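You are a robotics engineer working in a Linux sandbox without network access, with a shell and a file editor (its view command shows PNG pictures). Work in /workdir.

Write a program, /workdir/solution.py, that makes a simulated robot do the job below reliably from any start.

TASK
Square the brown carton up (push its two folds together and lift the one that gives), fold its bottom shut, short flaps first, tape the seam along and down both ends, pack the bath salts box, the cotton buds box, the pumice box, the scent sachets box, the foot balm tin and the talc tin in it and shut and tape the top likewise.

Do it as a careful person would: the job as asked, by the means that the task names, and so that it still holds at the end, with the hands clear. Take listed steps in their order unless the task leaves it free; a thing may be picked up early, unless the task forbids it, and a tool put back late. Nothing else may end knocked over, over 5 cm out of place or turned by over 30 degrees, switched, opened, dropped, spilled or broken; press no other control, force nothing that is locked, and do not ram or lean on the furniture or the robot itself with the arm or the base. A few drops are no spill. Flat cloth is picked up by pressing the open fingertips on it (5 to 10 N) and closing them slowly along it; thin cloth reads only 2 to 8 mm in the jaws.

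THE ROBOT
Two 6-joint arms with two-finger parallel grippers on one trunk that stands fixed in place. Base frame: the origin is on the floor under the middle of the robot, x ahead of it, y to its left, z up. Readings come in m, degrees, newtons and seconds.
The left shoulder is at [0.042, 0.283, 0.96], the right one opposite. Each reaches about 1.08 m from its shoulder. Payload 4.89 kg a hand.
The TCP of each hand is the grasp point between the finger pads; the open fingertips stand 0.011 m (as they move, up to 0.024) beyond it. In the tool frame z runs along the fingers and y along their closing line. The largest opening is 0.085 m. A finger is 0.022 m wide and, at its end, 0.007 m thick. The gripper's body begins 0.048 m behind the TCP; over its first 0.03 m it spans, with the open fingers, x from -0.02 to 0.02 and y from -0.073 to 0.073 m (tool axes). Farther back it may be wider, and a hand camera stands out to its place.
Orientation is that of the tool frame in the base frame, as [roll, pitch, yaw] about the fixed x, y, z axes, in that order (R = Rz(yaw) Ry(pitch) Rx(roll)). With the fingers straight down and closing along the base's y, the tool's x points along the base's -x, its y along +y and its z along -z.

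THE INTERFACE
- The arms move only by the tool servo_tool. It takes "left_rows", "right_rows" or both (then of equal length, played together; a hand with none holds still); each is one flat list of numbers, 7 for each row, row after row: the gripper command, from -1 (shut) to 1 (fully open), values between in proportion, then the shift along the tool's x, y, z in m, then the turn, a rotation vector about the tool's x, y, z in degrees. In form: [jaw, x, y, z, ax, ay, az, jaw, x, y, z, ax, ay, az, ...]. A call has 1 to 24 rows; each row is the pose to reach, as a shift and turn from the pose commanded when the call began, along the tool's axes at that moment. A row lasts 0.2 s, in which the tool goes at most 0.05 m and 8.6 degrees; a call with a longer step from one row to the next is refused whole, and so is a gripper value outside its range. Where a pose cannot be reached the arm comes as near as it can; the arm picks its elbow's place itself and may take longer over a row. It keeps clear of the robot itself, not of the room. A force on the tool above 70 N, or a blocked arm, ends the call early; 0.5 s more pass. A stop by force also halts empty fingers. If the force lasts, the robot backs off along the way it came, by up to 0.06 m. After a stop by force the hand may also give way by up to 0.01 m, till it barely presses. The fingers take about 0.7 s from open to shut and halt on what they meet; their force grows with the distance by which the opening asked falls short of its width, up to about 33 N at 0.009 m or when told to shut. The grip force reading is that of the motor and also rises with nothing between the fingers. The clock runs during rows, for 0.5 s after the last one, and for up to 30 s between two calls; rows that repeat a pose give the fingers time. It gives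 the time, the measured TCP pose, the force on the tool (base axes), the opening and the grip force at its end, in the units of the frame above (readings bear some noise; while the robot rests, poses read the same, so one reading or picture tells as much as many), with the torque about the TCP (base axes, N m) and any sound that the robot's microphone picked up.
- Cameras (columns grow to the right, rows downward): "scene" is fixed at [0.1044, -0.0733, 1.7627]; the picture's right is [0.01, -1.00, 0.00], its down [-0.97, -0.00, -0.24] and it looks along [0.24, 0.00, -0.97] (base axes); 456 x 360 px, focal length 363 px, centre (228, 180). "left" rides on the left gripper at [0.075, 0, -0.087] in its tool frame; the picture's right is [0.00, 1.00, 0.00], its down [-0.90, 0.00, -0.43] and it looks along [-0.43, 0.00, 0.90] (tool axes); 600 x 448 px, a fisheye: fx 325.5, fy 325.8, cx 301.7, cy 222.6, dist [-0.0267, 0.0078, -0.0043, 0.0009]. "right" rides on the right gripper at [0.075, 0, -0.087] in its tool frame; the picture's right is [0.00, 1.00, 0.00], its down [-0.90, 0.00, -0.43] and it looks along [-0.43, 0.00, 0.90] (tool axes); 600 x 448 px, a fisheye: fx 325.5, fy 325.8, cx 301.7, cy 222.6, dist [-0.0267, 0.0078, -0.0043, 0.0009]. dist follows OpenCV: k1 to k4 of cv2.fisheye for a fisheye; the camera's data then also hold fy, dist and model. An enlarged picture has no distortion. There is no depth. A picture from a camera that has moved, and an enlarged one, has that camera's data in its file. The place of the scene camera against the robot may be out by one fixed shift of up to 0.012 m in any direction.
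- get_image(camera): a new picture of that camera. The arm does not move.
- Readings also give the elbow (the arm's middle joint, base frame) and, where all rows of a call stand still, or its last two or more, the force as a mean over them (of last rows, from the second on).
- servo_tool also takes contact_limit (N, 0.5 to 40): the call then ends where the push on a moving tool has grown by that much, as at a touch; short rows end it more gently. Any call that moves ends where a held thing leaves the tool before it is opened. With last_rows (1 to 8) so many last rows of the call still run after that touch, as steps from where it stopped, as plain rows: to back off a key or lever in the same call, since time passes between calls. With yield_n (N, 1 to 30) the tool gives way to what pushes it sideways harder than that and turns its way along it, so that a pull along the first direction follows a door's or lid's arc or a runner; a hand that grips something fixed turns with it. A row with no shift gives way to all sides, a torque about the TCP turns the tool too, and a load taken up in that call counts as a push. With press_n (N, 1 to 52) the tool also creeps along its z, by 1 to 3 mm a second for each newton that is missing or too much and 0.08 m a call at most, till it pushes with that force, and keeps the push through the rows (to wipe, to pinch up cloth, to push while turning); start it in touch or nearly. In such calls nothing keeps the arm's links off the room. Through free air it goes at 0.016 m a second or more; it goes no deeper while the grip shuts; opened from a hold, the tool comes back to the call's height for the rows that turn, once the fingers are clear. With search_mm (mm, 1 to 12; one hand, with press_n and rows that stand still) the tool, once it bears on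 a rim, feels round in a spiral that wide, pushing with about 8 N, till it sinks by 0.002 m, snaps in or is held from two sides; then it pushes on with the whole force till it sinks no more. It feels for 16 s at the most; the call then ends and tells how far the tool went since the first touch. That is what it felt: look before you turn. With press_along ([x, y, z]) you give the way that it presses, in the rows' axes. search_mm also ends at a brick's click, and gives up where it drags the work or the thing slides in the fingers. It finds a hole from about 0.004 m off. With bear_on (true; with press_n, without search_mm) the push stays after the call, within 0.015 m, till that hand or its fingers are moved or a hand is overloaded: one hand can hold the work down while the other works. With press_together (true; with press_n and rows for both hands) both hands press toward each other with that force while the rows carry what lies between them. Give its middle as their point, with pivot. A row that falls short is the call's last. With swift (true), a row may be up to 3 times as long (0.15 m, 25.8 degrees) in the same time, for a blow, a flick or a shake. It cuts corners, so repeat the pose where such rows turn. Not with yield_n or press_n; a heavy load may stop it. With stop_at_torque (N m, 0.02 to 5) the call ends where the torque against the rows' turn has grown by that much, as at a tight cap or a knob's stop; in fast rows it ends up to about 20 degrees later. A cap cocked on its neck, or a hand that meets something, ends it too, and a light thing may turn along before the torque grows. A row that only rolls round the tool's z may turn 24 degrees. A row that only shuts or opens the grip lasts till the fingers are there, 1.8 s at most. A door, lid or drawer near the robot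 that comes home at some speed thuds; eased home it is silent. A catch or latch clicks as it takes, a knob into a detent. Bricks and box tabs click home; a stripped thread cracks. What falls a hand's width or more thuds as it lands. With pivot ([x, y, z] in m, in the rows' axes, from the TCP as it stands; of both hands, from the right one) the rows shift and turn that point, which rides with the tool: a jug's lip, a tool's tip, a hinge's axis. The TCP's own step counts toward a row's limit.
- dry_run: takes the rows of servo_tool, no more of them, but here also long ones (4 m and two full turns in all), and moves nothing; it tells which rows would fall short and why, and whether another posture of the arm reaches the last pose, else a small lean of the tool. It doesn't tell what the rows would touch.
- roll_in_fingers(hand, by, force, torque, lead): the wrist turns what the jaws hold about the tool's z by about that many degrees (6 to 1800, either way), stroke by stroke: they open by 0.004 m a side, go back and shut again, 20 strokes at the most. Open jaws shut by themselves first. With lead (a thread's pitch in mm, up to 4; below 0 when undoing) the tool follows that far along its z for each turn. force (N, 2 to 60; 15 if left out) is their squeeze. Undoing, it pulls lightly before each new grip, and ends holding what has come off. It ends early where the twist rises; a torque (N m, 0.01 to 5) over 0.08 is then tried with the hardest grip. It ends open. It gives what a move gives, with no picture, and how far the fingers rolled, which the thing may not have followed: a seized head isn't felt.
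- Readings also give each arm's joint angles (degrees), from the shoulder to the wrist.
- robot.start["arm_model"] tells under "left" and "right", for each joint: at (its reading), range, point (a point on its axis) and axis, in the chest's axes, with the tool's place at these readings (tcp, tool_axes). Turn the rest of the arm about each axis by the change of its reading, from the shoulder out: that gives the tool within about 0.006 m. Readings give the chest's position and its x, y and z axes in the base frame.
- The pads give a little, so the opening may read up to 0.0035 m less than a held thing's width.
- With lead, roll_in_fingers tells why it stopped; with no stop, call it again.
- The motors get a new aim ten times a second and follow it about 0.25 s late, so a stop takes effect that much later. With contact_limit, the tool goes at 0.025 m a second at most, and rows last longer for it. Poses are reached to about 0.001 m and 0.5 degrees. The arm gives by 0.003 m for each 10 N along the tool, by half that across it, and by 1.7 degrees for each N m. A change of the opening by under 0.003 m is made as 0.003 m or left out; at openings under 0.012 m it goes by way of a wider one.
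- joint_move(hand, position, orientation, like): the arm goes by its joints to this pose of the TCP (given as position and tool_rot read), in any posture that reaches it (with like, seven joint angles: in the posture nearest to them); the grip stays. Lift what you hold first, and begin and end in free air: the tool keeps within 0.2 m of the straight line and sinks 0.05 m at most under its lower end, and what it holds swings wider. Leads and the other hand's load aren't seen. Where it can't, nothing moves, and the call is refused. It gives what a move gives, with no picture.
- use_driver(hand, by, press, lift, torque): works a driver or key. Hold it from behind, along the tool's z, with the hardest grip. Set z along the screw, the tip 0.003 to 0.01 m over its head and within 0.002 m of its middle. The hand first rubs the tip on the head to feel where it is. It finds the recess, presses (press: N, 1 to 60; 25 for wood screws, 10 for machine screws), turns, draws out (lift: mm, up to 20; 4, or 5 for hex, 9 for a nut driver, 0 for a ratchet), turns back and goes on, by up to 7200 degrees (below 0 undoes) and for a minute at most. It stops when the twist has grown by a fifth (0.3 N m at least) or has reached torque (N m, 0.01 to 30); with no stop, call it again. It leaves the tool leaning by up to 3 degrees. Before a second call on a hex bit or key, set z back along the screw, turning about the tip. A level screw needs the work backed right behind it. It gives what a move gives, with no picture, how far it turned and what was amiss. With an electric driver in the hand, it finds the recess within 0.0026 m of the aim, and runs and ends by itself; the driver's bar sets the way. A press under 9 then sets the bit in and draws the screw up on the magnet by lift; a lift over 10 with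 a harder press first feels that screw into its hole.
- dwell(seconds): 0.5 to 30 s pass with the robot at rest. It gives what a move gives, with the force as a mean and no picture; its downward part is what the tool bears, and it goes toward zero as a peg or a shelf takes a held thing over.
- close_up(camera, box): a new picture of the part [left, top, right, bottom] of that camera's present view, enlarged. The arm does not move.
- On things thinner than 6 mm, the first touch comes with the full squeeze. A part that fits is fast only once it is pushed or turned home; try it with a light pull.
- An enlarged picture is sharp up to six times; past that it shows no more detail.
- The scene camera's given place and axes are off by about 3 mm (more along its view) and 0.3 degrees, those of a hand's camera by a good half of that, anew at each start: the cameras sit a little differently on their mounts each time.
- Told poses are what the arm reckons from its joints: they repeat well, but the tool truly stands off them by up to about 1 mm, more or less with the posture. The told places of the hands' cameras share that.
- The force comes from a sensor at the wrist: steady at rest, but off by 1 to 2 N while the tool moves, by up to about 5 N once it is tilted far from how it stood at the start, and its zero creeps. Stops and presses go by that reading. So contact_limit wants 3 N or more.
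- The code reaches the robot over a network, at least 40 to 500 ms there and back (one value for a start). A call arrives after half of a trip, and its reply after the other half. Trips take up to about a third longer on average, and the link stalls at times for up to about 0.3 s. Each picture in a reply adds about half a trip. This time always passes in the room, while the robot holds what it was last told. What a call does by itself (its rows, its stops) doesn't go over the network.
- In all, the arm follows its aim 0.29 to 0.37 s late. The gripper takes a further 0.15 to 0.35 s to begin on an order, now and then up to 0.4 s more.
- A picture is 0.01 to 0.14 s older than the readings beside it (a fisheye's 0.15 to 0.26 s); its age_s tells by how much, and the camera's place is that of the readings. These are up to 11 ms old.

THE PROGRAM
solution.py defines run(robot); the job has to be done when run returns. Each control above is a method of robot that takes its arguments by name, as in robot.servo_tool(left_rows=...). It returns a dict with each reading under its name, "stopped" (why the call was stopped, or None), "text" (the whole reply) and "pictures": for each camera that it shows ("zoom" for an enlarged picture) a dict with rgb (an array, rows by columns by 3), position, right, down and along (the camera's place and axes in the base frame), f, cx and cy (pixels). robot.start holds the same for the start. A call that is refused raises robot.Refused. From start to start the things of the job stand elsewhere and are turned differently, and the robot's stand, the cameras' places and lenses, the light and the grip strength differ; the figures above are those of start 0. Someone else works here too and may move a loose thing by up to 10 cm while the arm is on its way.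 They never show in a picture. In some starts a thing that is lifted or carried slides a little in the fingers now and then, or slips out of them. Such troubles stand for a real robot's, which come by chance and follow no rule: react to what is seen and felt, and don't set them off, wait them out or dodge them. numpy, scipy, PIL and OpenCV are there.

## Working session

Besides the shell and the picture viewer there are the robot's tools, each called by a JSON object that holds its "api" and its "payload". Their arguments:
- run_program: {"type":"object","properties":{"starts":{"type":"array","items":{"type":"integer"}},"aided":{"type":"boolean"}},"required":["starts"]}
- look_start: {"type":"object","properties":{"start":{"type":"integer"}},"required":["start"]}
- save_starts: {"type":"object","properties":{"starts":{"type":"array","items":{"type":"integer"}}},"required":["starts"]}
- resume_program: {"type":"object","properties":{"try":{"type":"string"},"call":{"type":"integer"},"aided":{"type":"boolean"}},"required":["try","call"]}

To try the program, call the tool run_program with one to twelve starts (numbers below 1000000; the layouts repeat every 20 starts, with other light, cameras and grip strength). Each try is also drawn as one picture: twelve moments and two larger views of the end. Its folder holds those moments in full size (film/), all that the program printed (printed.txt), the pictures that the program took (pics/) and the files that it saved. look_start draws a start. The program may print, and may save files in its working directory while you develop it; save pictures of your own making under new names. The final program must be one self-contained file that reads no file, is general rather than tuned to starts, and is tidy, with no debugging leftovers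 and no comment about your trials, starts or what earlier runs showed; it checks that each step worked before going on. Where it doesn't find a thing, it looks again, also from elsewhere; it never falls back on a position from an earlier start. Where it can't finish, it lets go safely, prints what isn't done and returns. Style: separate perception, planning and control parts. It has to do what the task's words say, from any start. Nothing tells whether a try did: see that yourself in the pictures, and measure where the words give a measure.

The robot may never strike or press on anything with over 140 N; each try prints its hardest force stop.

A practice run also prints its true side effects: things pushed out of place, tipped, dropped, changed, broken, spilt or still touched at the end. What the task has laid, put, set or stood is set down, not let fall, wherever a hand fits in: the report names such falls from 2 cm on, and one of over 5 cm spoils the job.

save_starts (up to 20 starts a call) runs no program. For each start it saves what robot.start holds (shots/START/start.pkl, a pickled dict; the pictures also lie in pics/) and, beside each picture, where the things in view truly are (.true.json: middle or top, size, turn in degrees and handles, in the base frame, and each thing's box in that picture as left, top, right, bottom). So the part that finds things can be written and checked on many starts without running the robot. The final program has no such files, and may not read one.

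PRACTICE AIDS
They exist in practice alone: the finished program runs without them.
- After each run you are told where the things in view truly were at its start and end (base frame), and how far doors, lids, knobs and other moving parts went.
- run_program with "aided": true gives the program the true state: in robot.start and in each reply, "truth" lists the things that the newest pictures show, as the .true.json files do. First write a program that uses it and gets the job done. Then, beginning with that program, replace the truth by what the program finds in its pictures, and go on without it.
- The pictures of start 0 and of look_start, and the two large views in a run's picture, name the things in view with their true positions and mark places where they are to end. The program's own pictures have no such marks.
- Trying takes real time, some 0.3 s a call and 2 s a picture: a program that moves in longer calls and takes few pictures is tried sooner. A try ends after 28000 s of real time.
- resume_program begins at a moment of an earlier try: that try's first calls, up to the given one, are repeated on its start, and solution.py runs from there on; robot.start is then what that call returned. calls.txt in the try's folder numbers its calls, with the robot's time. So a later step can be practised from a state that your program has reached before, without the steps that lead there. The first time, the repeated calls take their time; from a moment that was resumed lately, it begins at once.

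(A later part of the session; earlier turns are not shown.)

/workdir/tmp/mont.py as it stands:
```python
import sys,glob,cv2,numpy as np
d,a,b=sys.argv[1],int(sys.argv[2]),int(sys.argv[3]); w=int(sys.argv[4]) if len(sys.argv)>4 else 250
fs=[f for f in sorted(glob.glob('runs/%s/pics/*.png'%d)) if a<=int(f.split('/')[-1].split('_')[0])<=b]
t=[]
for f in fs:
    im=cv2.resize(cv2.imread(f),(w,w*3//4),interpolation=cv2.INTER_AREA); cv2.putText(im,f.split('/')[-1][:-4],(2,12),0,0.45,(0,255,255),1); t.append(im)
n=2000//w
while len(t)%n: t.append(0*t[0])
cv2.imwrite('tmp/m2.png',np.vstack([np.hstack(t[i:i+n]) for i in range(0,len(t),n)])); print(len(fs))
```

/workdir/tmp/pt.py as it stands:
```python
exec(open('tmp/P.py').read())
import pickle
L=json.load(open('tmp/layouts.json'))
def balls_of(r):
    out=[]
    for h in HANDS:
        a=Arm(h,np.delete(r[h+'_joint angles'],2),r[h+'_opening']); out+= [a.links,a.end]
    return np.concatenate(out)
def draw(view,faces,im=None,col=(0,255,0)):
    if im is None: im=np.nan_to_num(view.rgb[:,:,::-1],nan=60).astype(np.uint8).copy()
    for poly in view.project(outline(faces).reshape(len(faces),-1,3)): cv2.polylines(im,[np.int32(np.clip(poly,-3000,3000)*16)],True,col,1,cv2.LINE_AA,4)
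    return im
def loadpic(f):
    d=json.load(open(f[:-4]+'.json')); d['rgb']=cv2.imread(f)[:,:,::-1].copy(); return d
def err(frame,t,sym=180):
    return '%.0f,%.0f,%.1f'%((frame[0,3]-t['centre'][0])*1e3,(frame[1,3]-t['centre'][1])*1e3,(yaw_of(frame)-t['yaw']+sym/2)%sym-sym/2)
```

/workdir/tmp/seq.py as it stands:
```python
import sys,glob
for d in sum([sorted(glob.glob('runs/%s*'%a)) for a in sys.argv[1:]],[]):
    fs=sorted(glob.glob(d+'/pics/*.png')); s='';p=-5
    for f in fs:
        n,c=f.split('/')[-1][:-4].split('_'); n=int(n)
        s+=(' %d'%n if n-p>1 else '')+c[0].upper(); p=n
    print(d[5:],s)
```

{"api": "run_program", "payload": {"starts": [132,133,134,135,136,137,138,139,140,141,144,149]}}

```text
start 132: the program ran to its end; ended at 1872 s after 740 calls; force stops 0; side effects: gift talc on the floor; picture: runs/077_start132/film.png
truly, at the start (base frame, m): brown carton middle [0.395, 0.26, 0.75], turned -90.0 degrees; bath salts box middle [0.492, -0.158, 0.766], turned 6.0 degrees; brown carton inside top [0.35, 0.26, 0.826], turned -90.0 degrees; cotton buds box middle [0.542, -0.045, 0.764], turned 117.0 degrees; pumice box middle [0.41, -0.175, 0.762], turned -90.0 degrees; scent sachets box middle [0.431, -0.065, 0.763], turned -176.0 degrees; foot balm tin middle [0.26, -0.204, 0.763], turned -101.0 degrees; talc tin middle [0.266, -0.063, 0.767], turned 35.0 degrees; brown carton left top flap middle [0.48, 0.295, 0.756], turned to 0.0 degrees (shut 90.0, open 0.0); carton leaflet middle [0.736, 0.058, 0.873], turned -88.0 degrees; red tape gun middle [0.407, 0.522, 0.777], turned -2.0 degrees; brown carton front top flap middle [0.484, 0.26, 0.75], turned to 0.0 degrees (shut 90.0, open 0.0); brown carton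 right top flap middle [0.48, 0.075, 0.752], turned to -0.0 degrees (shut 90.0, open 0.0); brown carton back top flap middle [0.484, 0.11, 0.759], turned to 0.0 degrees (shut 90.0, open 0.0); brown carton right wall middle [0.395, 0.075, 0.752], turned to 2.0 degrees (shut 90.0, open 0.0); brown carton left wall middle [0.395, 0.295, 0.756], turned to 2.0 degrees (shut 90.0, open 0.0)
truly, at the end (base frame, m): 
truly, parts that move: brown carton left top flap turns from 90 (shut) to 0 (open) degrees: 0 at the start, 0 to 0.1 on the way, 0.1 at the end; brown carton front top flap turns from 90 (shut) to 0 (open) degrees: 0 at the start, 0 to 1.2 on the way, 0.6 at the end; brown carton right top flap turns from 90 (shut) to 0 (open) degrees: -0 at the start, -0 to 0.5 on the way, 0.5 at the end; brown carton back top flap turns from 90 (shut) to 0 (open) degrees: 0 at the start, -0.6 to 0.9 on the way, 0.3 at the end; brown carton right wall turns from 90 (shut) to 0 (open) degrees: 2 at the start, 2 to 127.7 on the way, 89.9 at the end; brown carton left wall turns from 90 (shut) to 0 (open) degrees: 2 at the start, 2 to 127.7 on the way, 89.9 at the end; brown carton left bottom flap turns from 90 (shut) to 0 (open) degrees: 0 at the start, 0 to 137.2 on the way, 89.9 at the end; brown carton front bottom flap turns from 90 (shut) to 0 (open) degrees: 0 at the start, 0 to 90.3 on the way, 90.1 at the end
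Stopped: the talc tin is not to be seen. Not done: pack the goods; fold the top's short flaps; fold the top's long flaps; tape the top; put the tape gun back.
Not packed: talc tin.

start 133: the program ran to its end; ended at 1271 s after 500 calls; force stops 0; side effects: none; picture: runs/077_start133/film.png
truly, at the start (base frame, m): brown carton middle [0.38, 0.204, 0.75], turned -90.0 degrees; bath salts box middle [0.477, -0.196, 0.766], turned 2.0 degrees; brown carton inside top [0.335, 0.203, 0.826], turned -90.0 degrees; cotton buds box middle [0.446, -0.107, 0.764], turned -89.0 degrees; pumice box middle [0.374, -0.2, 0.762], turned -170.0 degrees; scent sachets box middle [0.316, -0.116, 0.763], turned -53.0 degrees; foot balm tin middle [0.352, -0.272, 0.763], turned 174.0 degrees; talc tin middle [0.233, -0.154, 0.767], turned -117.0 degrees; carton leaflet middle [0.727, 0.012, 0.873], turned -85.0 degrees; brown carton left top flap middle [0.464, 0.239, 0.756], turned to 0.0 degrees (shut 90.0, open 0.0); brown carton front top flap middle [0.468, 0.204, 0.75], turned to 0.0 degrees (shut 90.0, open 0.0); brown carton right top flap middle [0.465, 0.019, 0.752], turned to -0.0 degrees (shut 90.0, open 0.0); brown carton back top flap middle [0.469, 0.054, 0.759], turned to 0.0 degrees (shut 90.0, open 0.0); brown carton left wall middle [0.379, 0.239, 0.756], turned to 2.0 degrees (shut 90.0, open 0.0); red tape gun middle [0.39, 0.465, 0.777], turned -2.0 degrees; brown carton right wall middle [0.38, 0.018, 0.752], turned to 2.0 degrees (shut 90.0, open 0.0)
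truly, at the end (base frame, m): brown carton middle [0.488, 0.02, 0.8], turned -120.0 degrees
truly, parts that move: brown carton left top flap turns from 90 (shut) to 0 (open) degrees: 0 at the start, 0 to 108.9 on the way, 89.9 at the end; brown carton front top flap turns from 90 (shut) to 0 (open) degrees: 0 at the start, 0 to 90.3 on the way, 90.2 at the end; brown carton right top flap turns from 90 (shut) to 0 (open) degrees: -0 at the start, -0 to 109.3 on the way, 89.9 at the end; brown carton back top flap turns from 90 (shut) to 0 (open) degrees: 0 at the start, -0.6 to 90.3 on the way, 90.2 at the end; brown carton left wall turns from 90 (shut) to 0 (open) degrees: 2 at the start, 2 to 126.8 on the way, 89.2 at the end; brown carton right wall turns from 90 (shut) to 0 (open) degrees: 2 at the start, 2 to 126.8 on the way, 89.2 at the end; brown carton left bottom flap turns from 90 (shut) to 0 (open) degrees: 0 at the start, 0 to 139.2 on the way, 89.7 at the end; brown carton right bottom flap turns from 90 (shut) to 0 (open) degrees: -0 at the start, -0 to 141.1 on the way, 89.7 at the end

start 134: the program ran to its end; ended at 1111 s after 415 calls; force stops 0; side effects: none; picture: runs/077_start134/film.png
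truly, at the start (base frame, m): bath salts box middle [0.484, -0.237, 0.766], turned -135.0 degrees; brown carton inside top [0.679, 0.183, 0.826], turned -135.0 degrees; cotton buds box middle [0.586, -0.158, 0.764], turned 136.0 degrees; pumice box middle [0.38, -0.137, 0.762], turned -161.0 degrees; scent sachets box middle [0.498, -0.125, 0.763], turned -33.0 degrees; foot balm tin middle [0.299, -0.06, 0.763], turned -42.0 degrees; talc tin middle [0.41, 0.014, 0.767], turned 100.0 degrees; brown carton right top flap middle [0.64, -0.039, 0.752], turned to -0.0 degrees (shut 90.0, open 0.0); brown carton right wall middle [0.58, 0.021, 0.752], turned to 2.0 degrees (shut 90.0, open 0.0); brown carton back top flap middle [0.667, -0.017, 0.759], turned to 0.0 degrees (shut 90.0, open 0.0); brown carton back bottom flap middle [0.542, 0.109, 0.759], turned to 0.0 degrees (shut 90.0, open 0.0); carton leaflet middle [0.775, -0.267, 0.873], turned -137.0 degrees; brown carton back wall middle [0.605, 0.046, 0.759], turned to 178.0 degrees (shut 90.0, open 0.0); brown carton right bottom flap middle [0.52, 0.081, 0.752], turned to -0.0 degrees (shut 90.0, open 0.0); brown carton front bottom flap middle [0.648, 0.215, 0.75], turned to 0.0 degrees (shut 90.0, open 0.0); brown carton left bottom flap middle [0.675, 0.237, 0.756], turned to 0.0 degrees (shut 90.0, open 0.0)
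truly, at the end (base frame, m): brown carton middle [0.738, 0.048, 0.8], turned -127.0 degrees
truly, parts that move: brown carton right top flap turns from 90 (shut) to 0 (open) degrees: -0 at the start, -0 to 108.6 on the way, 89.9 at the end; brown carton right wall turns from 90 (shut) to 0 (open) degrees: 2 at the start, 2 to 90.4 on the way, 88.4 at the end; brown carton back top flap turns from 90 (shut) to 0 (open) degrees: 0 at the start, 0 to 90.3 on the way, 90.2 at the end; brown carton back bottom flap turns from 90 (shut) to 0 (open) degrees: 0 at the start, 0 to 90.3 on the way, 90 at the end; brown carton back wall turns from 90 (shut) to 0 (open) degrees: 178 at the start, 52.9 to 178 on the way, 91.6 at the end; brown carton right bottom flap turns from 90 (shut) to 0 (open) degrees: -0 at the start, -0 to 144 on the way, 89.7 at the end; brown carton front bottom flap turns from 90 (shut) to 0 (open) degrees: 0 at the start, 0 to 90.3 on the way, 90 at the end; brown carton left bottom flap turns from 90 (shut) to 0 (open) degrees: 0 at the start, 0 to 136.4 on the way, 89.7 at the end

start 135: the program ran to its end; ended at 1135 s after 431 calls; force stops 0; side effects: none; picture: runs/077_start135/film.png
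truly, at the start (base frame, m): bath salts box middle [0.316, -0.203, 0.766], turned 95.0 degrees; brown carton inside top [0.4, 0.11, 0.826], turned -90.0 degrees; cotton buds box middle [0.594, -0.311, 0.764], turned 116.0 degrees; pumice box middle [0.434, -0.359, 0.762], turned -159.0 degrees; scent sachets box middle [0.46, -0.217, 0.763], turned -90.0 degrees; foot balm tin middle [0.3, -0.351, 0.763], turned 150.0 degrees; talc tin middle [0.393, -0.258, 0.767], turned 65.0 degrees; brown carton left top flap middle [0.53, 0.145, 0.756], turned to 0.0 degrees (shut 90.0, open 0.0); brown carton front top flap middle [0.534, 0.11, 0.75], turned to 0.0 degrees (shut 90.0, open 0.0); brown carton left wall middle [0.445, 0.145, 0.756], turned to 2.0 degrees (shut 90.0, open 0.0); packing board middle [0.455, 0.045, 0.744], turned -90.0 degrees; brown carton back top flap middle [0.534, -0.04, 0.759], turned to 0.0 degrees (shut 90.0, open 0.0); brown carton left bottom flap middle [0.36, 0.145, 0.756], turned to 0.0 degrees (shut 90.0, open 0.0); brown carton back wall middle [0.445, -0.04, 0.759], turned to 178.0 degrees (shut 90.0, open 0.0); brown carton front bottom flap middle [0.356, 0.11, 0.75], turned to 0.0 degrees (shut 90.0, open 0.0); red tape gun middle [0.457, 0.372, 0.777], turned -2.0 degrees
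truly, at the end (base frame, m): brown carton middle [0.495, 0.103, 0.8], turned -109.0 degrees
truly, parts that move: brown carton left top flap turns from 90 (shut) to 0 (open) degrees: 0 at the start, 0 to 110 on the way, 90 at the end; brown carton front top flap turns from 90 (shut) to 0 (open) degrees: 0 at the start, -0.1 to 90.3 on the way, 90.3 at the end; brown carton left wall turns from 90 (shut) to 0 (open) degrees: 2 at the start, 2 to 127.5 on the way, 89.6 at the end; brown carton back top flap turns from 90 (shut) to 0 (open) degrees: 0 at the start, -1.6 to 90.3 on the way, 90.2 at the end; brown carton left bottom flap turns from 90 (shut) to 0 (open) degrees: 0 at the start, 0 to 140 on the way, 89.7 at the end; brown carton back wall turns from 90 (shut) to 0 (open) degrees: 178 at the start, 52.5 to 178 on the way, 90.4 at the end; brown carton front bottom flap turns from 90 (shut) to 0 (open) degrees: 0 at the start, -0.2 to 90.3 on the way, 90 at the end; brown carton right top flap turns from 90 (shut) to 0 (open) degrees: -0 at the start, -0 to 108.4 on the way, 90 at the end

start 136: the program ran to its end; ended at 1159 s after 419 calls; force stops 0; side effects: none; picture: runs/077_start136/film.png
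truly, at the start (base frame, m): bath salts box middle [0.66, -0.175, 0.766], turned -90.0 degrees; brown carton inside top [0.5, 0.26, 0.826], turned -90.0 degrees; cotton buds box middle [0.685, -0.077, 0.764], turned -73.0 degrees; pumice box middle [0.56, -0.175, 0.762], turned -90.0 degrees; scent sachets box middle [0.588, -0.065, 0.763], turned -7.0 degrees; foot balm tin middle [0.459, -0.216, 0.763], turned -90.0 degrees; talc tin middle [0.506, -0.083, 0.767], turned -66.0 degrees; brown carton right wall middle [0.545, 0.075, 0.752], turned to 2.0 degrees (shut 90.0, open 0.0); brown carton right top flap middle [0.63, 0.075, 0.752], turned to -0.0 degrees (shut 90.0, open 0.0); brown carton right bottom flap middle [0.46, 0.075, 0.752], turned to -0.0 degrees (shut 90.0, open 0.0); brown carton back wall middle [0.545, 0.11, 0.759], turned to 178.0 degrees (shut 90.0, open 0.0); brown carton back top flap middle [0.634, 0.11, 0.759], turned to 0.0 degrees (shut 90.0, open 0.0); brown carton back bottom flap middle [0.456, 0.11, 0.759], turned to 0.0 degrees (shut 90.0, open 0.0); brown carton left bottom flap middle [0.46, 0.295, 0.756], turned to 0.0 degrees (shut 90.0, open 0.0); brown carton left wall middle [0.545, 0.295, 0.756], turned to 2.0 degrees (shut 90.0, open 0.0); brown carton front bottom flap middle [0.456, 0.26, 0.75], turned to 0.0 degrees (shut 90.0, open 0.0)
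truly, at the end (base frame, m): brown carton middle [0.565, 0.214, 0.8], turned -112.0 degrees
truly, parts that move: brown carton right wall turns from 90 (shut) to 0 (open) degrees: 2 at the start, 2 to 127.9 on the way, 88 at the end; brown carton right top flap turns from 90 (shut) to 0 (open) degrees: -0 at the start, -0 to 108.5 on the way, 89.9 at the end; brown carton right bottom flap turns from 90 (shut) to 0 (open) degrees: -0 at the start, -0 to 141.1 on the way, 89.7 at the end; brown carton back wall turns from 90 (shut) to 0 (open) degrees: 178 at the start, 52.1 to 178 on the way, 92 at the end; brown carton back top flap turns from 90 (shut) to 0 (open) degrees: 0 at the start, -0.4 to 90.3 on the way, 90.2 at the end; brown carton back bottom flap turns from 90 (shut) to 0 (open) degrees: 0 at the start, 0 to 90.3 on the way, 90 at the end; brown carton left bottom flap turns from 90 (shut) to 0 (open) degrees: 0 at the start, 0 to 138.6 on the way, 89.7 at the end; brown carton left wall turns from 90 (shut) to 0 (open) degrees: 2 at the start, 2 to 127.9 on the way, 88 at the end

start 137: the program ran to its end; ended at 1263 s after 436 calls; force stops 0; side effects: none; picture: runs/077_start137/film.png
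truly, at the start (base frame, m): bath salts box middle [0.566, -0.267, 0.766], turned 124.0 degrees; brown carton inside top [0.387, 0.152, 0.826], turned -90.0 degrees; cotton buds box middle [0.545, -0.172, 0.764], turned -90.0 degrees; pumice box middle [0.385, -0.298, 0.762], turned -94.0 degrees; scent sachets box middle [0.442, -0.152, 0.763], turned -113.0 degrees; foot balm tin middle [0.368, -0.16, 0.763], turned 90.0 degrees; talc tin middle [0.292, -0.188, 0.767], turned 49.0 degrees; brown carton left top flap middle [0.517, 0.187, 0.756], turned to 0.0 degrees (shut 90.0, open 0.0); brown carton front top flap middle [0.521, 0.152, 0.75], turned to 0.0 degrees (shut 90.0, open 0.0); brown carton left wall middle [0.432, 0.187, 0.756], turned to 2.0 degrees (shut 90.0, open 0.0); packing board middle [0.442, 0.087, 0.744], turned -90.0 degrees; brown carton back top flap middle [0.52, 0.002, 0.759], turned to 0.0 degrees (shut 90.0, open 0.0); brown carton left bottom flap middle [0.347, 0.187, 0.756], turned to 0.0 degrees (shut 90.0, open 0.0); brown carton back wall middle [0.431, 0.002, 0.759], turned to 178.0 degrees (shut 90.0, open 0.0); brown carton front bottom flap middle [0.343, 0.152, 0.75], turned to 0.0 degrees (shut 90.0, open 0.0); brown carton right top flap middle [0.516, -0.033, 0.752], turned to -0.0 degrees (shut 90.0, open 0.0)
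truly, at the end (base frame, m): brown carton middle [0.509, 0.104, 0.8], turned -109.0 degrees
truly, parts that move: brown carton left top flap turns from 90 (shut) to 0 (open) degrees: 0 at the start, 0 to 108.7 on the way, 89.9 at the end; brown carton front top flap turns from 90 (shut) to 0 (open) degrees: 0 at the start, 0 to 90.3 on the way, 90.2 at the end; brown carton left wall turns from 90 (shut) to 0 (open) degrees: 2 at the start, 2 to 126.7 on the way, 90.5 at the end; brown carton back top flap turns from 90 (shut) to 0 (open) degrees: 0 at the start, -0.5 to 90.3 on the way, 90.2 at the end; brown carton left bottom flap turns from 90 (shut) to 0 (open) degrees: 0 at the start, 0 to 140.7 on the way, 89.7 at the end; brown carton back wall turns from 90 (shut) to 0 (open) degrees: 178 at the start, 53.3 to 178 on the way, 89.5 at the end; brown carton front bottom flap turns from 90 (shut) to 0 (open) degrees: 0 at the start, 0 to 90.3 on the way, 90 at the end; brown carton right top flap turns from 90 (shut) to 0 (open) degrees: -0 at the start, -0 to 108.5 on the way, 89.9 at the end

start 138: the program ran to its end; ended at 1188 s after 428 calls; force stops 0; side effects: none; picture: runs/077_start138/film.png
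truly, at the start (base frame, m): bath salts box middle [0.568, -0.317, 0.766], turned 114.0 degrees; brown carton inside top [0.39, 0.106, 0.826], turned -90.0 degrees; cotton buds box middle [0.571, -0.223, 0.764], turned 168.0 degrees; pumice box middle [0.418, -0.344, 0.762], turned 86.0 degrees; scent sachets box middle [0.447, -0.221, 0.763], turned -90.0 degrees; foot balm tin middle [0.378, -0.263, 0.763], turned -21.0 degrees; talc tin middle [0.284, -0.227, 0.767], turned 139.0 degrees; brown carton left top flap middle [0.519, 0.14, 0.756], turned to 0.0 degrees (shut 90.0, open 0.0); brown carton front top flap middle [0.523, 0.105, 0.75], turned to 0.0 degrees (shut 90.0, open 0.0); carton leaflet middle [0.767, -0.092, 0.873], turned -85.0 degrees; brown carton left wall middle [0.434, 0.141, 0.756], turned to 2.0 degrees (shut 90.0, open 0.0); brown carton back top flap middle [0.522, -0.045, 0.759], turned to 0.0 degrees (shut 90.0, open 0.0); packing board middle [0.444, 0.041, 0.744], turned -90.0 degrees; brown carton right top flap middle [0.518, -0.08, 0.752], turned to -0.0 degrees (shut 90.0, open 0.0); red tape gun middle [0.447, 0.367, 0.777], turned -2.0 degrees; brown carton back wall middle [0.433, -0.044, 0.759], turned to 178.0 degrees (shut 90.0, open 0.0)
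truly, at the end (base frame, m): brown carton middle [0.548, 0.058, 0.8], turned -110.0 degrees; brown carton inside top [0.476, 0.084, 0.756], turned -110.0 degrees
truly, parts that move: brown carton left top flap turns from 90 (shut) to 0 (open) degrees: 0 at the start, 0 to 108.2 on the way, 90 at the end; brown carton front top flap turns from 90 (shut) to 0 (open) degrees: 0 at the start, 0 to 90.3 on the way, 90.3 at the end; brown carton left wall turns from 90 (shut) to 0 (open) degrees: 2 at the start, 2 to 127 on the way, 89.8 at the end; brown carton back top flap turns from 90 (shut) to 0 (open) degrees: 0 at the start, -0.7 to 90.3 on the way, 90.2 at the end; brown carton right top flap turns from 90 (shut) to 0 (open) degrees: -0 at the start, -0 to 108.3 on the way, 90 at the end; brown carton back wall turns from 90 (shut) to 0 (open) degrees: 178 at the start, 53 to 178 on the way, 90.2 at the end; brown carton left bottom flap turns from 90 (shut) to 0 (open) degrees: 0 at the start, 0 to 137.8 on the way, 89.7 at the end; brown carton front bottom flap turns from 90 (shut) to 0 (open) degrees: 0 at the start, -0.4 to 90.3 on the way, 90 at the end

start 139: the program ran to its end; ended at 1117 s after 436 calls; force stops 0; side effects: none; picture: runs/077_start139/film.png
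truly, at the start (base frame, m): bath salts box middle [0.51, -0.275, 0.766], turned -90.0 degrees; brown carton inside top [0.35, 0.16, 0.826], turned -90.0 degrees; cotton buds box middle [0.51, -0.163, 0.764], turned -90.0 degrees; pumice box middle [0.41, -0.275, 0.762], turned -90.0 degrees; scent sachets box middle [0.41, -0.167, 0.763], turned -90.0 degrees; foot balm tin middle [0.248, -0.246, 0.763], turned -33.0 degrees; talc tin middle [0.316, -0.146, 0.767], turned 169.0 degrees; brown carton left top flap middle [0.48, 0.195, 0.756], turned to 0.0 degrees (shut 90.0, open 0.0); brown carton front top flap middle [0.484, 0.16, 0.75], turned to 0.0 degrees (shut 90.0, open 0.0); brown carton left wall middle [0.395, 0.195, 0.756], turned to 2.0 degrees (shut 90.0, open 0.0); packing board middle [0.405, 0.095, 0.744], turned -90.0 degrees; carton leaflet middle [0.708, -0.06, 0.873], turned -87.0 degrees; red tape gun middle [0.407, 0.422, 0.777], turned -2.0 degrees; brown carton left bottom flap middle [0.31, 0.195, 0.756], turned to 0.0 degrees (shut 90.0, open 0.0); brown carton back top flap middle [0.484, 0.01, 0.759], turned to 0.0 degrees (shut 90.0, open 0.0); brown carton front bottom flap middle [0.306, 0.16, 0.75], turned to 0.0 degrees (shut 90.0, open 0.0)
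truly, at the end (base frame, m): brown carton middle [0.505, 0.114, 0.8], turned -112.0 degrees
truly, parts that move: brown carton left top flap turns from 90 (shut) to 0 (open) degrees: 0 at the start, 0 to 108.5 on the way, 89.9 at the end; brown carton front top flap turns from 90 (shut) to 0 (open) degrees: 0 at the start, 0 to 90.3 on the way, 90.2 at the end; brown carton left wall turns from 90 (shut) to 0 (open) degrees: 2 at the start, 2 to 127.2 on the way, 87.5 at the end; brown carton left bottom flap turns from 90 (shut) to 0 (open) degrees: 0 at the start, 0 to 138.6 on the way, 89.7 at the end; brown carton back top flap turns from 90 (shut) to 0 (open) degrees: 0 at the start, -1 to 90.3 on the way, 90.2 at the end; brown carton front bottom flap turns from 90 (shut) to 0 (open) degrees: 0 at the start, -0.2 to 90.3 on the way, 90 at the end; brown carton right top flap turns from 90 (shut) to 0 (open) degrees: -0 at the start, -0 to 107.5 on the way, 89.9 at the end; brown carton right bottom flap turns from 90 (shut) to 0 (open) degrees: -0 at the start, -0 to 141.5 on the way, 89.7 at the end

start 140: the program ran to its end; ended at 1120 s after 450 calls; force stops 0; side effects: none; picture: runs/077_start140/film.png
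truly, at the start (base frame, m): bath salts box middle [0.402, -0.156, 0.766], turned 8.0 degrees; brown carton inside top [0.35, 0.16, 0.826], turned -90.0 degrees; cotton buds box middle [0.517, -0.175, 0.764], turned -55.0 degrees; pumice box middle [0.257, -0.283, 0.762], turned -91.0 degrees; scent sachets box middle [0.416, -0.312, 0.763], turned -7.0 degrees; foot balm tin middle [0.334, -0.293, 0.763], turned -70.0 degrees; talc tin middle [0.291, -0.203, 0.767], turned 19.0 degrees; brown carton left top flap middle [0.48, 0.195, 0.756], turned to 0.0 degrees (shut 90.0, open 0.0); brown carton front top flap middle [0.484, 0.16, 0.75], turned to 0.0 degrees (shut 90.0, open 0.0); brown carton left wall middle [0.395, 0.195, 0.756], turned to 2.0 degrees (shut 90.0, open 0.0); brown carton back top flap middle [0.484, 0.01, 0.759], turned to 0.0 degrees (shut 90.0, open 0.0); packing board middle [0.405, 0.095, 0.744], turned -90.0 degrees; carton leaflet middle [0.724, -0.064, 0.873], turned -88.0 degrees; brown carton back wall middle [0.395, 0.01, 0.759], turned to 178.0 degrees (shut 90.0, open 0.0); brown carton right top flap middle [0.48, -0.025, 0.752], turned to -0.0 degrees (shut 90.0, open 0.0); brown carton left bottom flap middle [0.31, 0.195, 0.756], turned to 0.0 degrees (shut 90.0, open 0.0)
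truly, at the end (base frame, m): brown carton middle [0.507, 0.112, 0.8], turned -111.0 degrees
truly, parts that move: brown carton left top flap turns from 90 (shut) to 0 (open) degrees: 0 at the start, 0 to 108.4 on the way, 89.9 at the end; brown carton front top flap turns from 90 (shut) to 0 (open) degrees: 0 at the start, -0.4 to 90.3 on the way, 90.2 at the end; brown carton left wall turns from 90 (shut) to 0 (open) degrees: 2 at the start, 2 to 126.6 on the way, 87.4 at the end; brown carton back top flap turns from 90 (shut) to 0 (open) degrees: 0 at the start, -0.7 to 90.3 on the way, 90.2 at the end; brown carton back wall turns from 90 (shut) to 0 (open) degrees: 178 at the start, 53.4 to 178 on the way, 92.6 at the end; brown carton right top flap turns from 90 (shut) to 0 (open) degrees: -0 at the start, -0 to 108.9 on the way, 89.9 at the end; brown carton left bottom flap turns from 90 (shut) to 0 (open) degrees: 0 at the start, 0 to 139.7 on the way, 89.7 at the end; brown carton right wall turns from 90 (shut) to 0 (open) degrees: 2 at the start, 2 to 126.6 on the way, 87.4 at the end

start 141: the program ran to its end; ended at 1178 s after 439 calls; force stops 0; side effects: none; picture: runs/077_start141/film.png
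truly, at the start (base frame, m): bath salts box middle [0.575, -0.178, 0.766], turned 7.0 degrees; brown carton inside top [0.402, 0.269, 0.826], turned -102.0 degrees; cotton buds box middle [0.588, -0.09, 0.764], turned -13.0 degrees; pumice box middle [0.469, -0.166, 0.762], turned -143.0 degrees; scent sachets box middle [0.416, -0.062, 0.763], turned -156.0 degrees; foot balm tin middle [0.3, -0.179, 0.763], turned -42.0 degrees; talc tin middle [0.314, -0.077, 0.767], turned -19.0 degrees; brown carton left top flap middle [0.536, 0.278, 0.756], turned to 0.0 degrees (shut 90.0, open 0.0); brown carton front top flap middle [0.533, 0.242, 0.75], turned to 0.0 degrees (shut 90.0, open 0.0); brown carton left wall middle [0.453, 0.295, 0.756], turned to 2.0 degrees (shut 90.0, open 0.0); packing board middle [0.455, 0.195, 0.744], turned -90.0 degrees; red tape gun middle [0.457, 0.522, 0.777], turned -2.0 degrees; brown carton left bottom flap middle [0.37, 0.312, 0.756], turned to 0.0 degrees (shut 90.0, open 0.0); brown carton front bottom flap middle [0.359, 0.278, 0.75], turned to 0.0 degrees (shut 90.0, open 0.0); brown carton back top flap middle [0.503, 0.095, 0.759], turned to 0.0 degrees (shut 90.0, open 0.0); carton leaflet middle [0.768, 0.107, 0.873], turned -87.0 degrees
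truly, at the end (base frame, m): brown carton middle [0.557, 0.21, 0.8], turned -112.0 degrees
truly, parts that move: brown carton left top flap turns from 90 (shut) to 0 (open) degrees: 0 at the start, 0 to 108.4 on the way, 89.9 at the end; brown carton front top flap turns from 90 (shut) to 0 (open) degrees: 0 at the start, -2.4 to 90.3 on the way, 90.3 at the end; brown carton left wall turns from 90 (shut) to 0 (open) degrees: 2 at the start, 2 to 126.8 on the way, 88.9 at the end; brown carton left bottom flap turns from 90 (shut) to 0 (open) degrees: 0 at the start, 0 to 141.8 on the way, 89.7 at the end; brown carton front bottom flap turns from 90 (shut) to 0 (open) degrees: 0 at the start, 0 to 90.3 on the way, 90 at the end; brown carton back top flap turns from 90 (shut) to 0 (open) degrees: 0 at the start, -0.4 to 90.3 on the way, 90.2 at the end; brown carton right top flap turns from 90 (shut) to 0 (open) degrees: -0 at the start, -0 to 107.5 on the way, 89.9 at the end; brown carton right bottom flap turns from 90 (shut) to 0 (open) degrees: -0 at the start, -0 to 138.2 on the way, 89.8 at the end

start 144: the program ran to its end; ended at 1111 s after 436 calls; force stops 0; side effects: none; picture: runs/077_start144/film.png
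truly, at the start (base frame, m): bath salts box middle [0.421, -0.182, 0.766], turned -122.0 degrees; brown carton inside top [0.5, 0.26, 0.826], turned -90.0 degrees; cotton buds box middle [0.66, -0.063, 0.764], turned -90.0 degrees; pumice box middle [0.752, -0.21, 0.759], turned 4.0 degrees; scent sachets box middle [0.575, -0.073, 0.763], turned -54.0 degrees; foot balm tin middle [0.536, -0.159, 0.763], turned 0.0 degrees; talc tin middle [0.421, -0.085, 0.767], turned -34.0 degrees; brown carton left wall middle [0.545, 0.295, 0.756], turned to 2.0 degrees (shut 90.0, open 0.0); brown carton left top flap middle [0.63, 0.295, 0.756], turned to 0.0 degrees (shut 90.0, open 0.0); brown carton left bottom flap middle [0.46, 0.295, 0.756], turned to 0.0 degrees (shut 90.0, open 0.0); brown carton front top flap middle [0.634, 0.26, 0.75], turned to 0.0 degrees (shut 90.0, open 0.0); brown carton front bottom flap middle [0.456, 0.26, 0.75], turned to 0.0 degrees (shut 90.0, open 0.0); packing board middle [0.555, 0.195, 0.744], turned -90.0 degrees; red tape gun middle [0.557, 0.522, 0.777], turned -2.0 degrees; brown carton back wall middle [0.545, 0.11, 0.759], turned to 178.0 degrees (shut 90.0, open 0.0); brown carton back top flap middle [0.634, 0.11, 0.759], turned to 0.0 degrees (shut 90.0, open 0.0)
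truly, at the end (base frame, m): brown carton middle [0.56, 0.167, 0.8], turned -113.0 degrees
truly, parts that move: brown carton left wall turns from 90 (shut) to 0 (open) degrees: 2 at the start, 2 to 127.5 on the way, 88 at the end; brown carton left top flap turns from 90 (shut) to 0 (open) degrees: 0 at the start, 0 to 108 on the way, 89.9 at the end; brown carton left bottom flap turns from 90 (shut) to 0 (open) degrees: 0 at the start, 0 to 140.1 on the way, 89.7 at the end; brown carton front top flap turns from 90 (shut) to 0 (open) degrees: 0 at the start, -2.8 to 90.3 on the way, 90.2 at the end; brown carton front bottom flap turns from 90 (shut) to 0 (open) degrees: 0 at the start, 0 to 90.3 on the way, 90 at the end; brown carton back wall turns from 90 (shut) to 0 (open) degrees: 178 at the start, 52.5 to 178 on the way, 92 at the end; brown carton back top flap turns from 90 (shut) to 0 (open) degrees: 0 at the start, -0.6 to 90.3 on the way, 90.2 at the end; brown carton back bottom flap turns from 90 (shut) to 0 (open) degrees: 0 at the start, 0 to 90.3 on the way, 90 at the end

start 149: the program ran to its end; ended at 1412 s after 512 calls; force stops 0; side effects: none; picture: runs/077_start149/film.png
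truly, at the start (base frame, m): bath salts box middle [0.593, -0.14, 0.766], turned -94.0 degrees; brown carton inside top [0.4, 0.31, 0.826], turned -90.0 degrees; cotton buds box middle [0.553, 0.015, 0.764], turned 14.0 degrees; pumice box middle [0.503, -0.125, 0.762], turned 130.0 degrees; scent sachets box middle [0.457, 0.002, 0.763], turned -81.0 degrees; foot balm tin middle [0.368, -0.151, 0.763], turned 144.0 degrees; talc tin middle [0.296, -0.069, 0.767], turned -173.0 degrees; brown carton right top flap middle [0.53, 0.125, 0.752], turned to -0.0 degrees (shut 90.0, open 0.0); carton leaflet middle [0.763, 0.105, 0.873], turned -97.0 degrees; brown carton back top flap middle [0.534, 0.16, 0.759], turned to 0.0 degrees (shut 90.0, open 0.0); brown carton right wall middle [0.445, 0.125, 0.752], turned to 2.0 degrees (shut 90.0, open 0.0); brown carton back wall middle [0.445, 0.16, 0.759], turned to 178.0 degrees (shut 90.0, open 0.0); brown carton left top flap middle [0.53, 0.345, 0.756], turned to 0.0 degrees (shut 90.0, open 0.0); brown carton left wall middle [0.445, 0.345, 0.756], turned to 2.0 degrees (shut 90.0, open 0.0); brown carton front top flap middle [0.534, 0.31, 0.75], turned to 0.0 degrees (shut 90.0, open 0.0); brown carton right bottom flap middle [0.36, 0.125, 0.752], turned to -0.0 degrees (shut 90.0, open 0.0)
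truly, at the end (base frame, m): brown carton middle [0.521, 0.087, 0.8], turned -119.0 degrees
truly, parts that move: brown carton right top flap turns from 90 (shut) to 0 (open) degrees: -0 at the start, -0 to 107.1 on the way, 89.9 at the end; brown carton back top flap turns from 90 (shut) to 0 (open) degrees: 0 at the start, -0.2 to 90.3 on the way, 90.2 at the end; brown carton right wall turns from 90 (shut) to 0 (open) degrees: 2 at the start, 2 to 126.7 on the way, 90.6 at the end; brown carton back wall turns from 90 (shut) to 0 (open) degrees: 178 at the start, 53.3 to 178 on the way, 89.4 at the end; brown carton left top flap turns from 90 (shut) to 0 (open) degrees: 0 at the start, 0 to 107.6 on the way, 89.9 at the end; brown carton left wall turns from 90 (shut) to 0 (open) degrees: 2 at the start, 2 to 126.7 on the way, 90.6 at the end; brown carton front top flap turns from 90 (shut) to 0 (open) degrees: 0 at the start, -4.1 to 90.3 on the way, 90.2 at the end; brown carton right bottom flap turns from 90 (shut) to 0 (open) degrees: -0 at the start, -0 to 139.2 on the way, 89.7 at the end
```

```bash
cd /workdir; python3 tmp/ends2.py 077; python3 tmp/seq.py 077 | cut -c1-330
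```

```text
077_start132  0LRS 5S 7LR 12LR 16LR 21L 25L 28LR 41LR 48S 58LR 64SLR 75LR 81SLR 89LR 93SLR 109LR 113L 116L 121SLR 132LR 135L 139L 146LL 152LR 157LR 160LR 164LR 169LR 173R 177R 179LR 184LR 187R 189R 191R 194R 196R 198R 200LR 203LR 207R 209R 212LR 215LR 218R 221R 223LR 226LR 230R 232R 235R 237R 239R 241R 247SLR 258LR 270R 272R 276
077_start133  0LRS 4S 6LR 10LR 14LR 18LR 32LR 39S 50LR 57SLR 68LR 74SLR 83LR 86SLR 102LR 105L 108L 112SLR 124LR 127L 132L 138LSLR 185L 197LR 200LR 203L 205L 211SLR 222LR 227SLR 237LR 240R 247SLR 260R 266SLR 278R 286SLR 298R 306SLR 318L 326SLR 337L 343SLR 356SLR 363LR 367SLR 380LR 385L 388L 392SLR 402LR 406L 410L 416LSLR 467L 472
077_start134  0LRS 4S 7LR 11LR 15LR 22S 33LR 40SLR 56LR 63SLR 72LR 78SLR 98LR 104L 107L 109L 114L 121LSLR 178L 188LR 193LR 196L 198L 203SLR 215LR 221SLR 232LR 237L 243SLR 254L 262SLR 274L 282SLR 293L 300SLR 311L 319SLR 330L 336SLR 348SLR 355LR 360SLR 376LR 380L 382L 384L 388L 395LSLR 445L 454LR 457LR 460L 462L
077_start135  0LRS 4S 6LR 11LR 15LR 29LR 34S 45LR 52SLR 64LR 70SLR 79LR 83SLR 99LR 102L 104L 108SLR 119LR 123L 127L 135LSLR 184L 195LR 200LR 203L 205L 211SLR 221LR 228SLR 240LR 247R 254SLR 266R 273SLR 284R 293SLR 305R 312SLR 324L 331SLR 345L 352SLR 365SLR 372LR 376SLR 389LR 393L 396L 398L 402L 408LSLR 457L 466LR 469LR 472L 474L
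077_start136  0LRS 4S 6LR 11LR 15LR 29LR 36S 47LR 54SLR 68LR 74SLR 82LR 88SLR 106LR 111L 113L 115L 120L 127LSLR 177L 187LR 192LR 195L 197L 203SLR 214LR 219SLR 230LR 237R 244SLR 256R 263SLR 274R 282SLR 294L 301SLR 312L 320SLR 333L 340SLR 354SLR 361LR 365SLR 378LR 382L 385L 387L 391L 397LSLR 446L 455LR 458LR 461L 463L
077_start137  0LRS 4S 6LR 10L 12R 15LR 19L 21L 24R 26R 29LR 42LR 49S 59LR 65SLR 77LR 85SLR 93LR 98SLR 114LR 117L 121L 126SLR 138LR 141L 145L 153LSLR 199L 209LR 212LR 216L 218L 223SLR 234LR 240SLR 250LR 256R 263SLR 275R 282SLR 294L 302SLR 313R 320SLR 332L 339SLR 352L 359SLR 372SLR 379LR 383SLR 396LR 400L 404L 406L 410L 415LSLR 46
077_start138  0LRS 4S 6LR 11LR 16LR 30LR 35S 46LR 52SLR 64LR 70SLR 79LR 83SLR 99LR 102L 104L 108SLR 120LR 124L 129L 135LSLR 184L 195LR 200LR 203L 205L 211SLR 222LR 228SLR 239LR 244R 252SLR 263R 270SLR 282L 290SLR 301R 309SLR 321L 329SLR 342L 349SLR 363SLR 370LR 374SLR 387LR 390L 393L 395L 399L 405LSLR 453L 462LR 465LR 468L 470L
077_start139  0LRS 3S 5LR 9LR 13LR 25LR 32S 43LR 50SLR 62LR 70SLR 78LR 83SLR 99LR 102L 106L 108L 113L 119LSLR 167L 178LR 181LR 184L 186L 192SLR 203LR 209SLR 219LR 224R 231SLR 244R 250SLR 261R 268LR 271LR 274LR 277R 279R 282R 285R 287R 294SLR 306R 313SLR 326R 333SLR 345L 352SLR 366SLR 373LR 377SLR 390LR 394L 398L 400L 404L 411LSL
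077_start140  0LRS 3S 5LR 9LR 12LR 17L 19L 22R 24R 27LR 39LR 46S 56LR 62SLR 74LR 82SLR 90LR 95SLR 110LR 114L 117L 120L 124L 131LSLR 181L 191LR 194LR 198L 200L 202L 204L 206L 211L 214L 222L 226L 231SLR 243LR 248SLR 259LR 263L 270SLR 281R 288SLR 300R 308SLR 320R 327SLR 339L 346SLR 359L 367SLR 380SLR 387LR 391SLR 404LR 408L 412L 41
077_start141  0LRS 4S 6LR 10LR 15LR 29LR 34S 45LR 50SLR 65LR 70SLR 82LR 87SLR 95LR 98SLR 116LR 121L 123L 125L 130L 138LSLR 192L 203LR 206LR 209L 211L 217SLR 228LR 234SLR 246LR 249R 257SLR 268R 275SLR 287L 295SLR 308L 315SLR 327L 335SLR 347L 353SLR 367SLR 374LR 378SLR 391LR 395L 398L 400L 404L 410LSLR 460L 471LR 474LR 477L 479L
077_start144  0LRS 4S 6LR 10LR 15LR 19R 21R 24R 26R 29L 31L 35LR 49LR 56S 66LR 72SLR 85LR 91SLR 99LR 105SLR 122LR 125L 128L 130L 134L 142LSLR 193L 203LR 206LR 210L 212L 219SLR 230LR 235SLR 245LR 249R 258SLR 270R 277SLR 289R 297SLR 309R 316SLR 327R 335SLR 347L 353SLR 367SLR 374LR 378SLR 391LR 395L 398L 400L 404L 409LSLR 462L 471L
077_start149  0LRS 4S 6L 8R 11LR 15LR 30LR 35S 46LR 50R 52R 56SLR 72LR 78SLR 86LR 92SLR 109LR 113L 116L 121SLR 133LR 136L 140L 148LSLR 196L 206LR 209L 212L 214LR 217L 219L 221L 226L 229L 237L 240L 247SLR 259LR 265SLR 276LR 280R 287SLR 298R 306SLR 318L 328LR 331LR 334LR 337R 340R 346SLR 356LR 359R 365SLR 377R 383SLR 395L 402SLR 4
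```

View /workdir/tmp/m2.png

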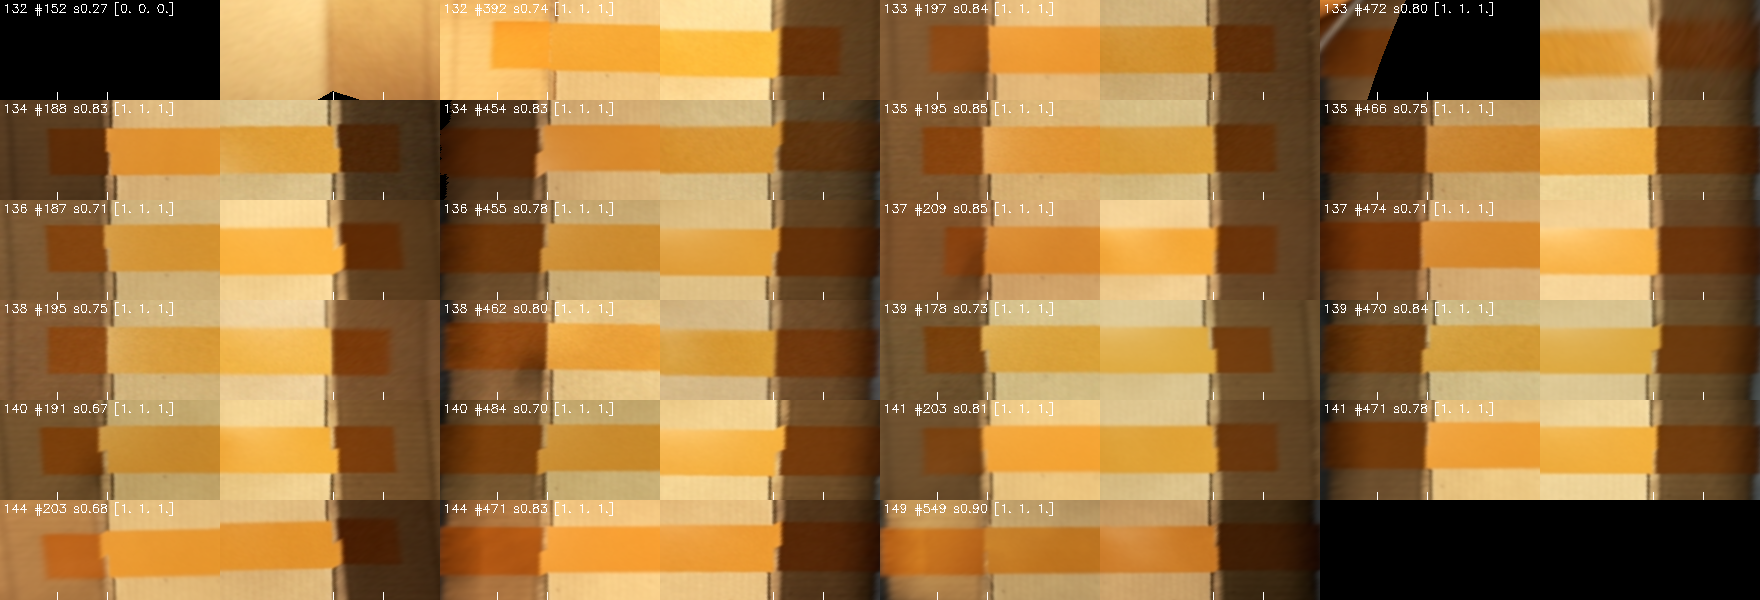

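View /workdir/runs/077_start132/film.png

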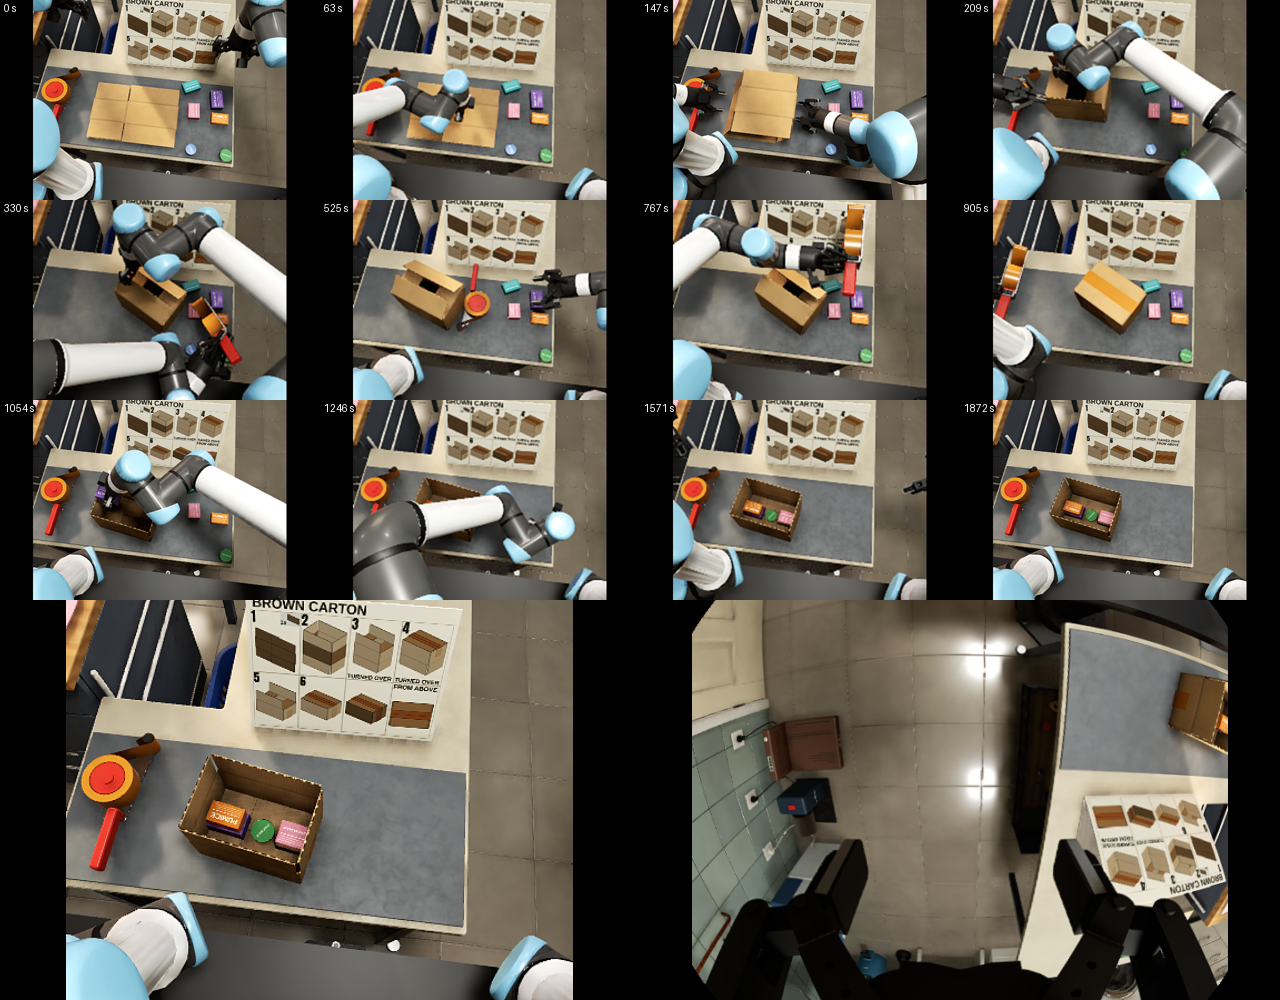

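```bash
cd /workdir && python3 tmp/mont.py 077_start132 132 165 380; cp tmp/m2.png tmp/a132.png; sed -n 108,135p runs/077_start132/calls.txt | tr '\n' ';'; python3 tmp/seq.py 077 | grep -E "start133|start149" | cut -c300-600; python3 tmp/mont.py 077_start149 196 229 380; cp tmp/m2.png tmp/a149.png; python3 tmp/mont.py 077_start133 467 540 380; cp tmp/m2.png tmp/a133.png
```

```text
14
108 301.3 s servo_tool;109 301.5 s get_image;110 303.0 s servo_tool;111 305.3 s servo_tool;112 307.5 s servo_tool;113 307.6 s get_image;114 311.8 s servo_tool;115 313.9 s servo_tool;116 326.1 s servo_tool;117 330.4 s servo_tool;118 330.5 s get_image;119 330.7 s get_image;120 342.6 s servo_tool;121 345.2 s servo_tool;122 348.8 s servo_tool;123 348.9 s get_image;124 349.1 s get_image;125 354.3 s servo_tool;126 355.9 s servo_tool;127 359.6 s servo_tool;128 359.7 s get_image;129 359.9 s get_image;130 364.3 s servo_tool;131 364.5 s get_image;132 364.7 s get_image;133 372.7 s servo_tool;134 372.9 s get_image;135 373.1 s get_image;02LR 406L 410L 416LSLR 467L 472LR 475LR 479LR 482L 484L 487L 489L 497L 500L 505SLR 515LR 519L 523L 526L 534L 537L 540LR 543LR 546L 549L
65SLR 377R 383SLR 395L 402SLR 414L 420SLR 433SLR 440LR 443SLR 459LR 464L 466L 470SLR 480LR 484L 488L 494LSLR 539L 549LR 552LR 555L 557L
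12
24
```

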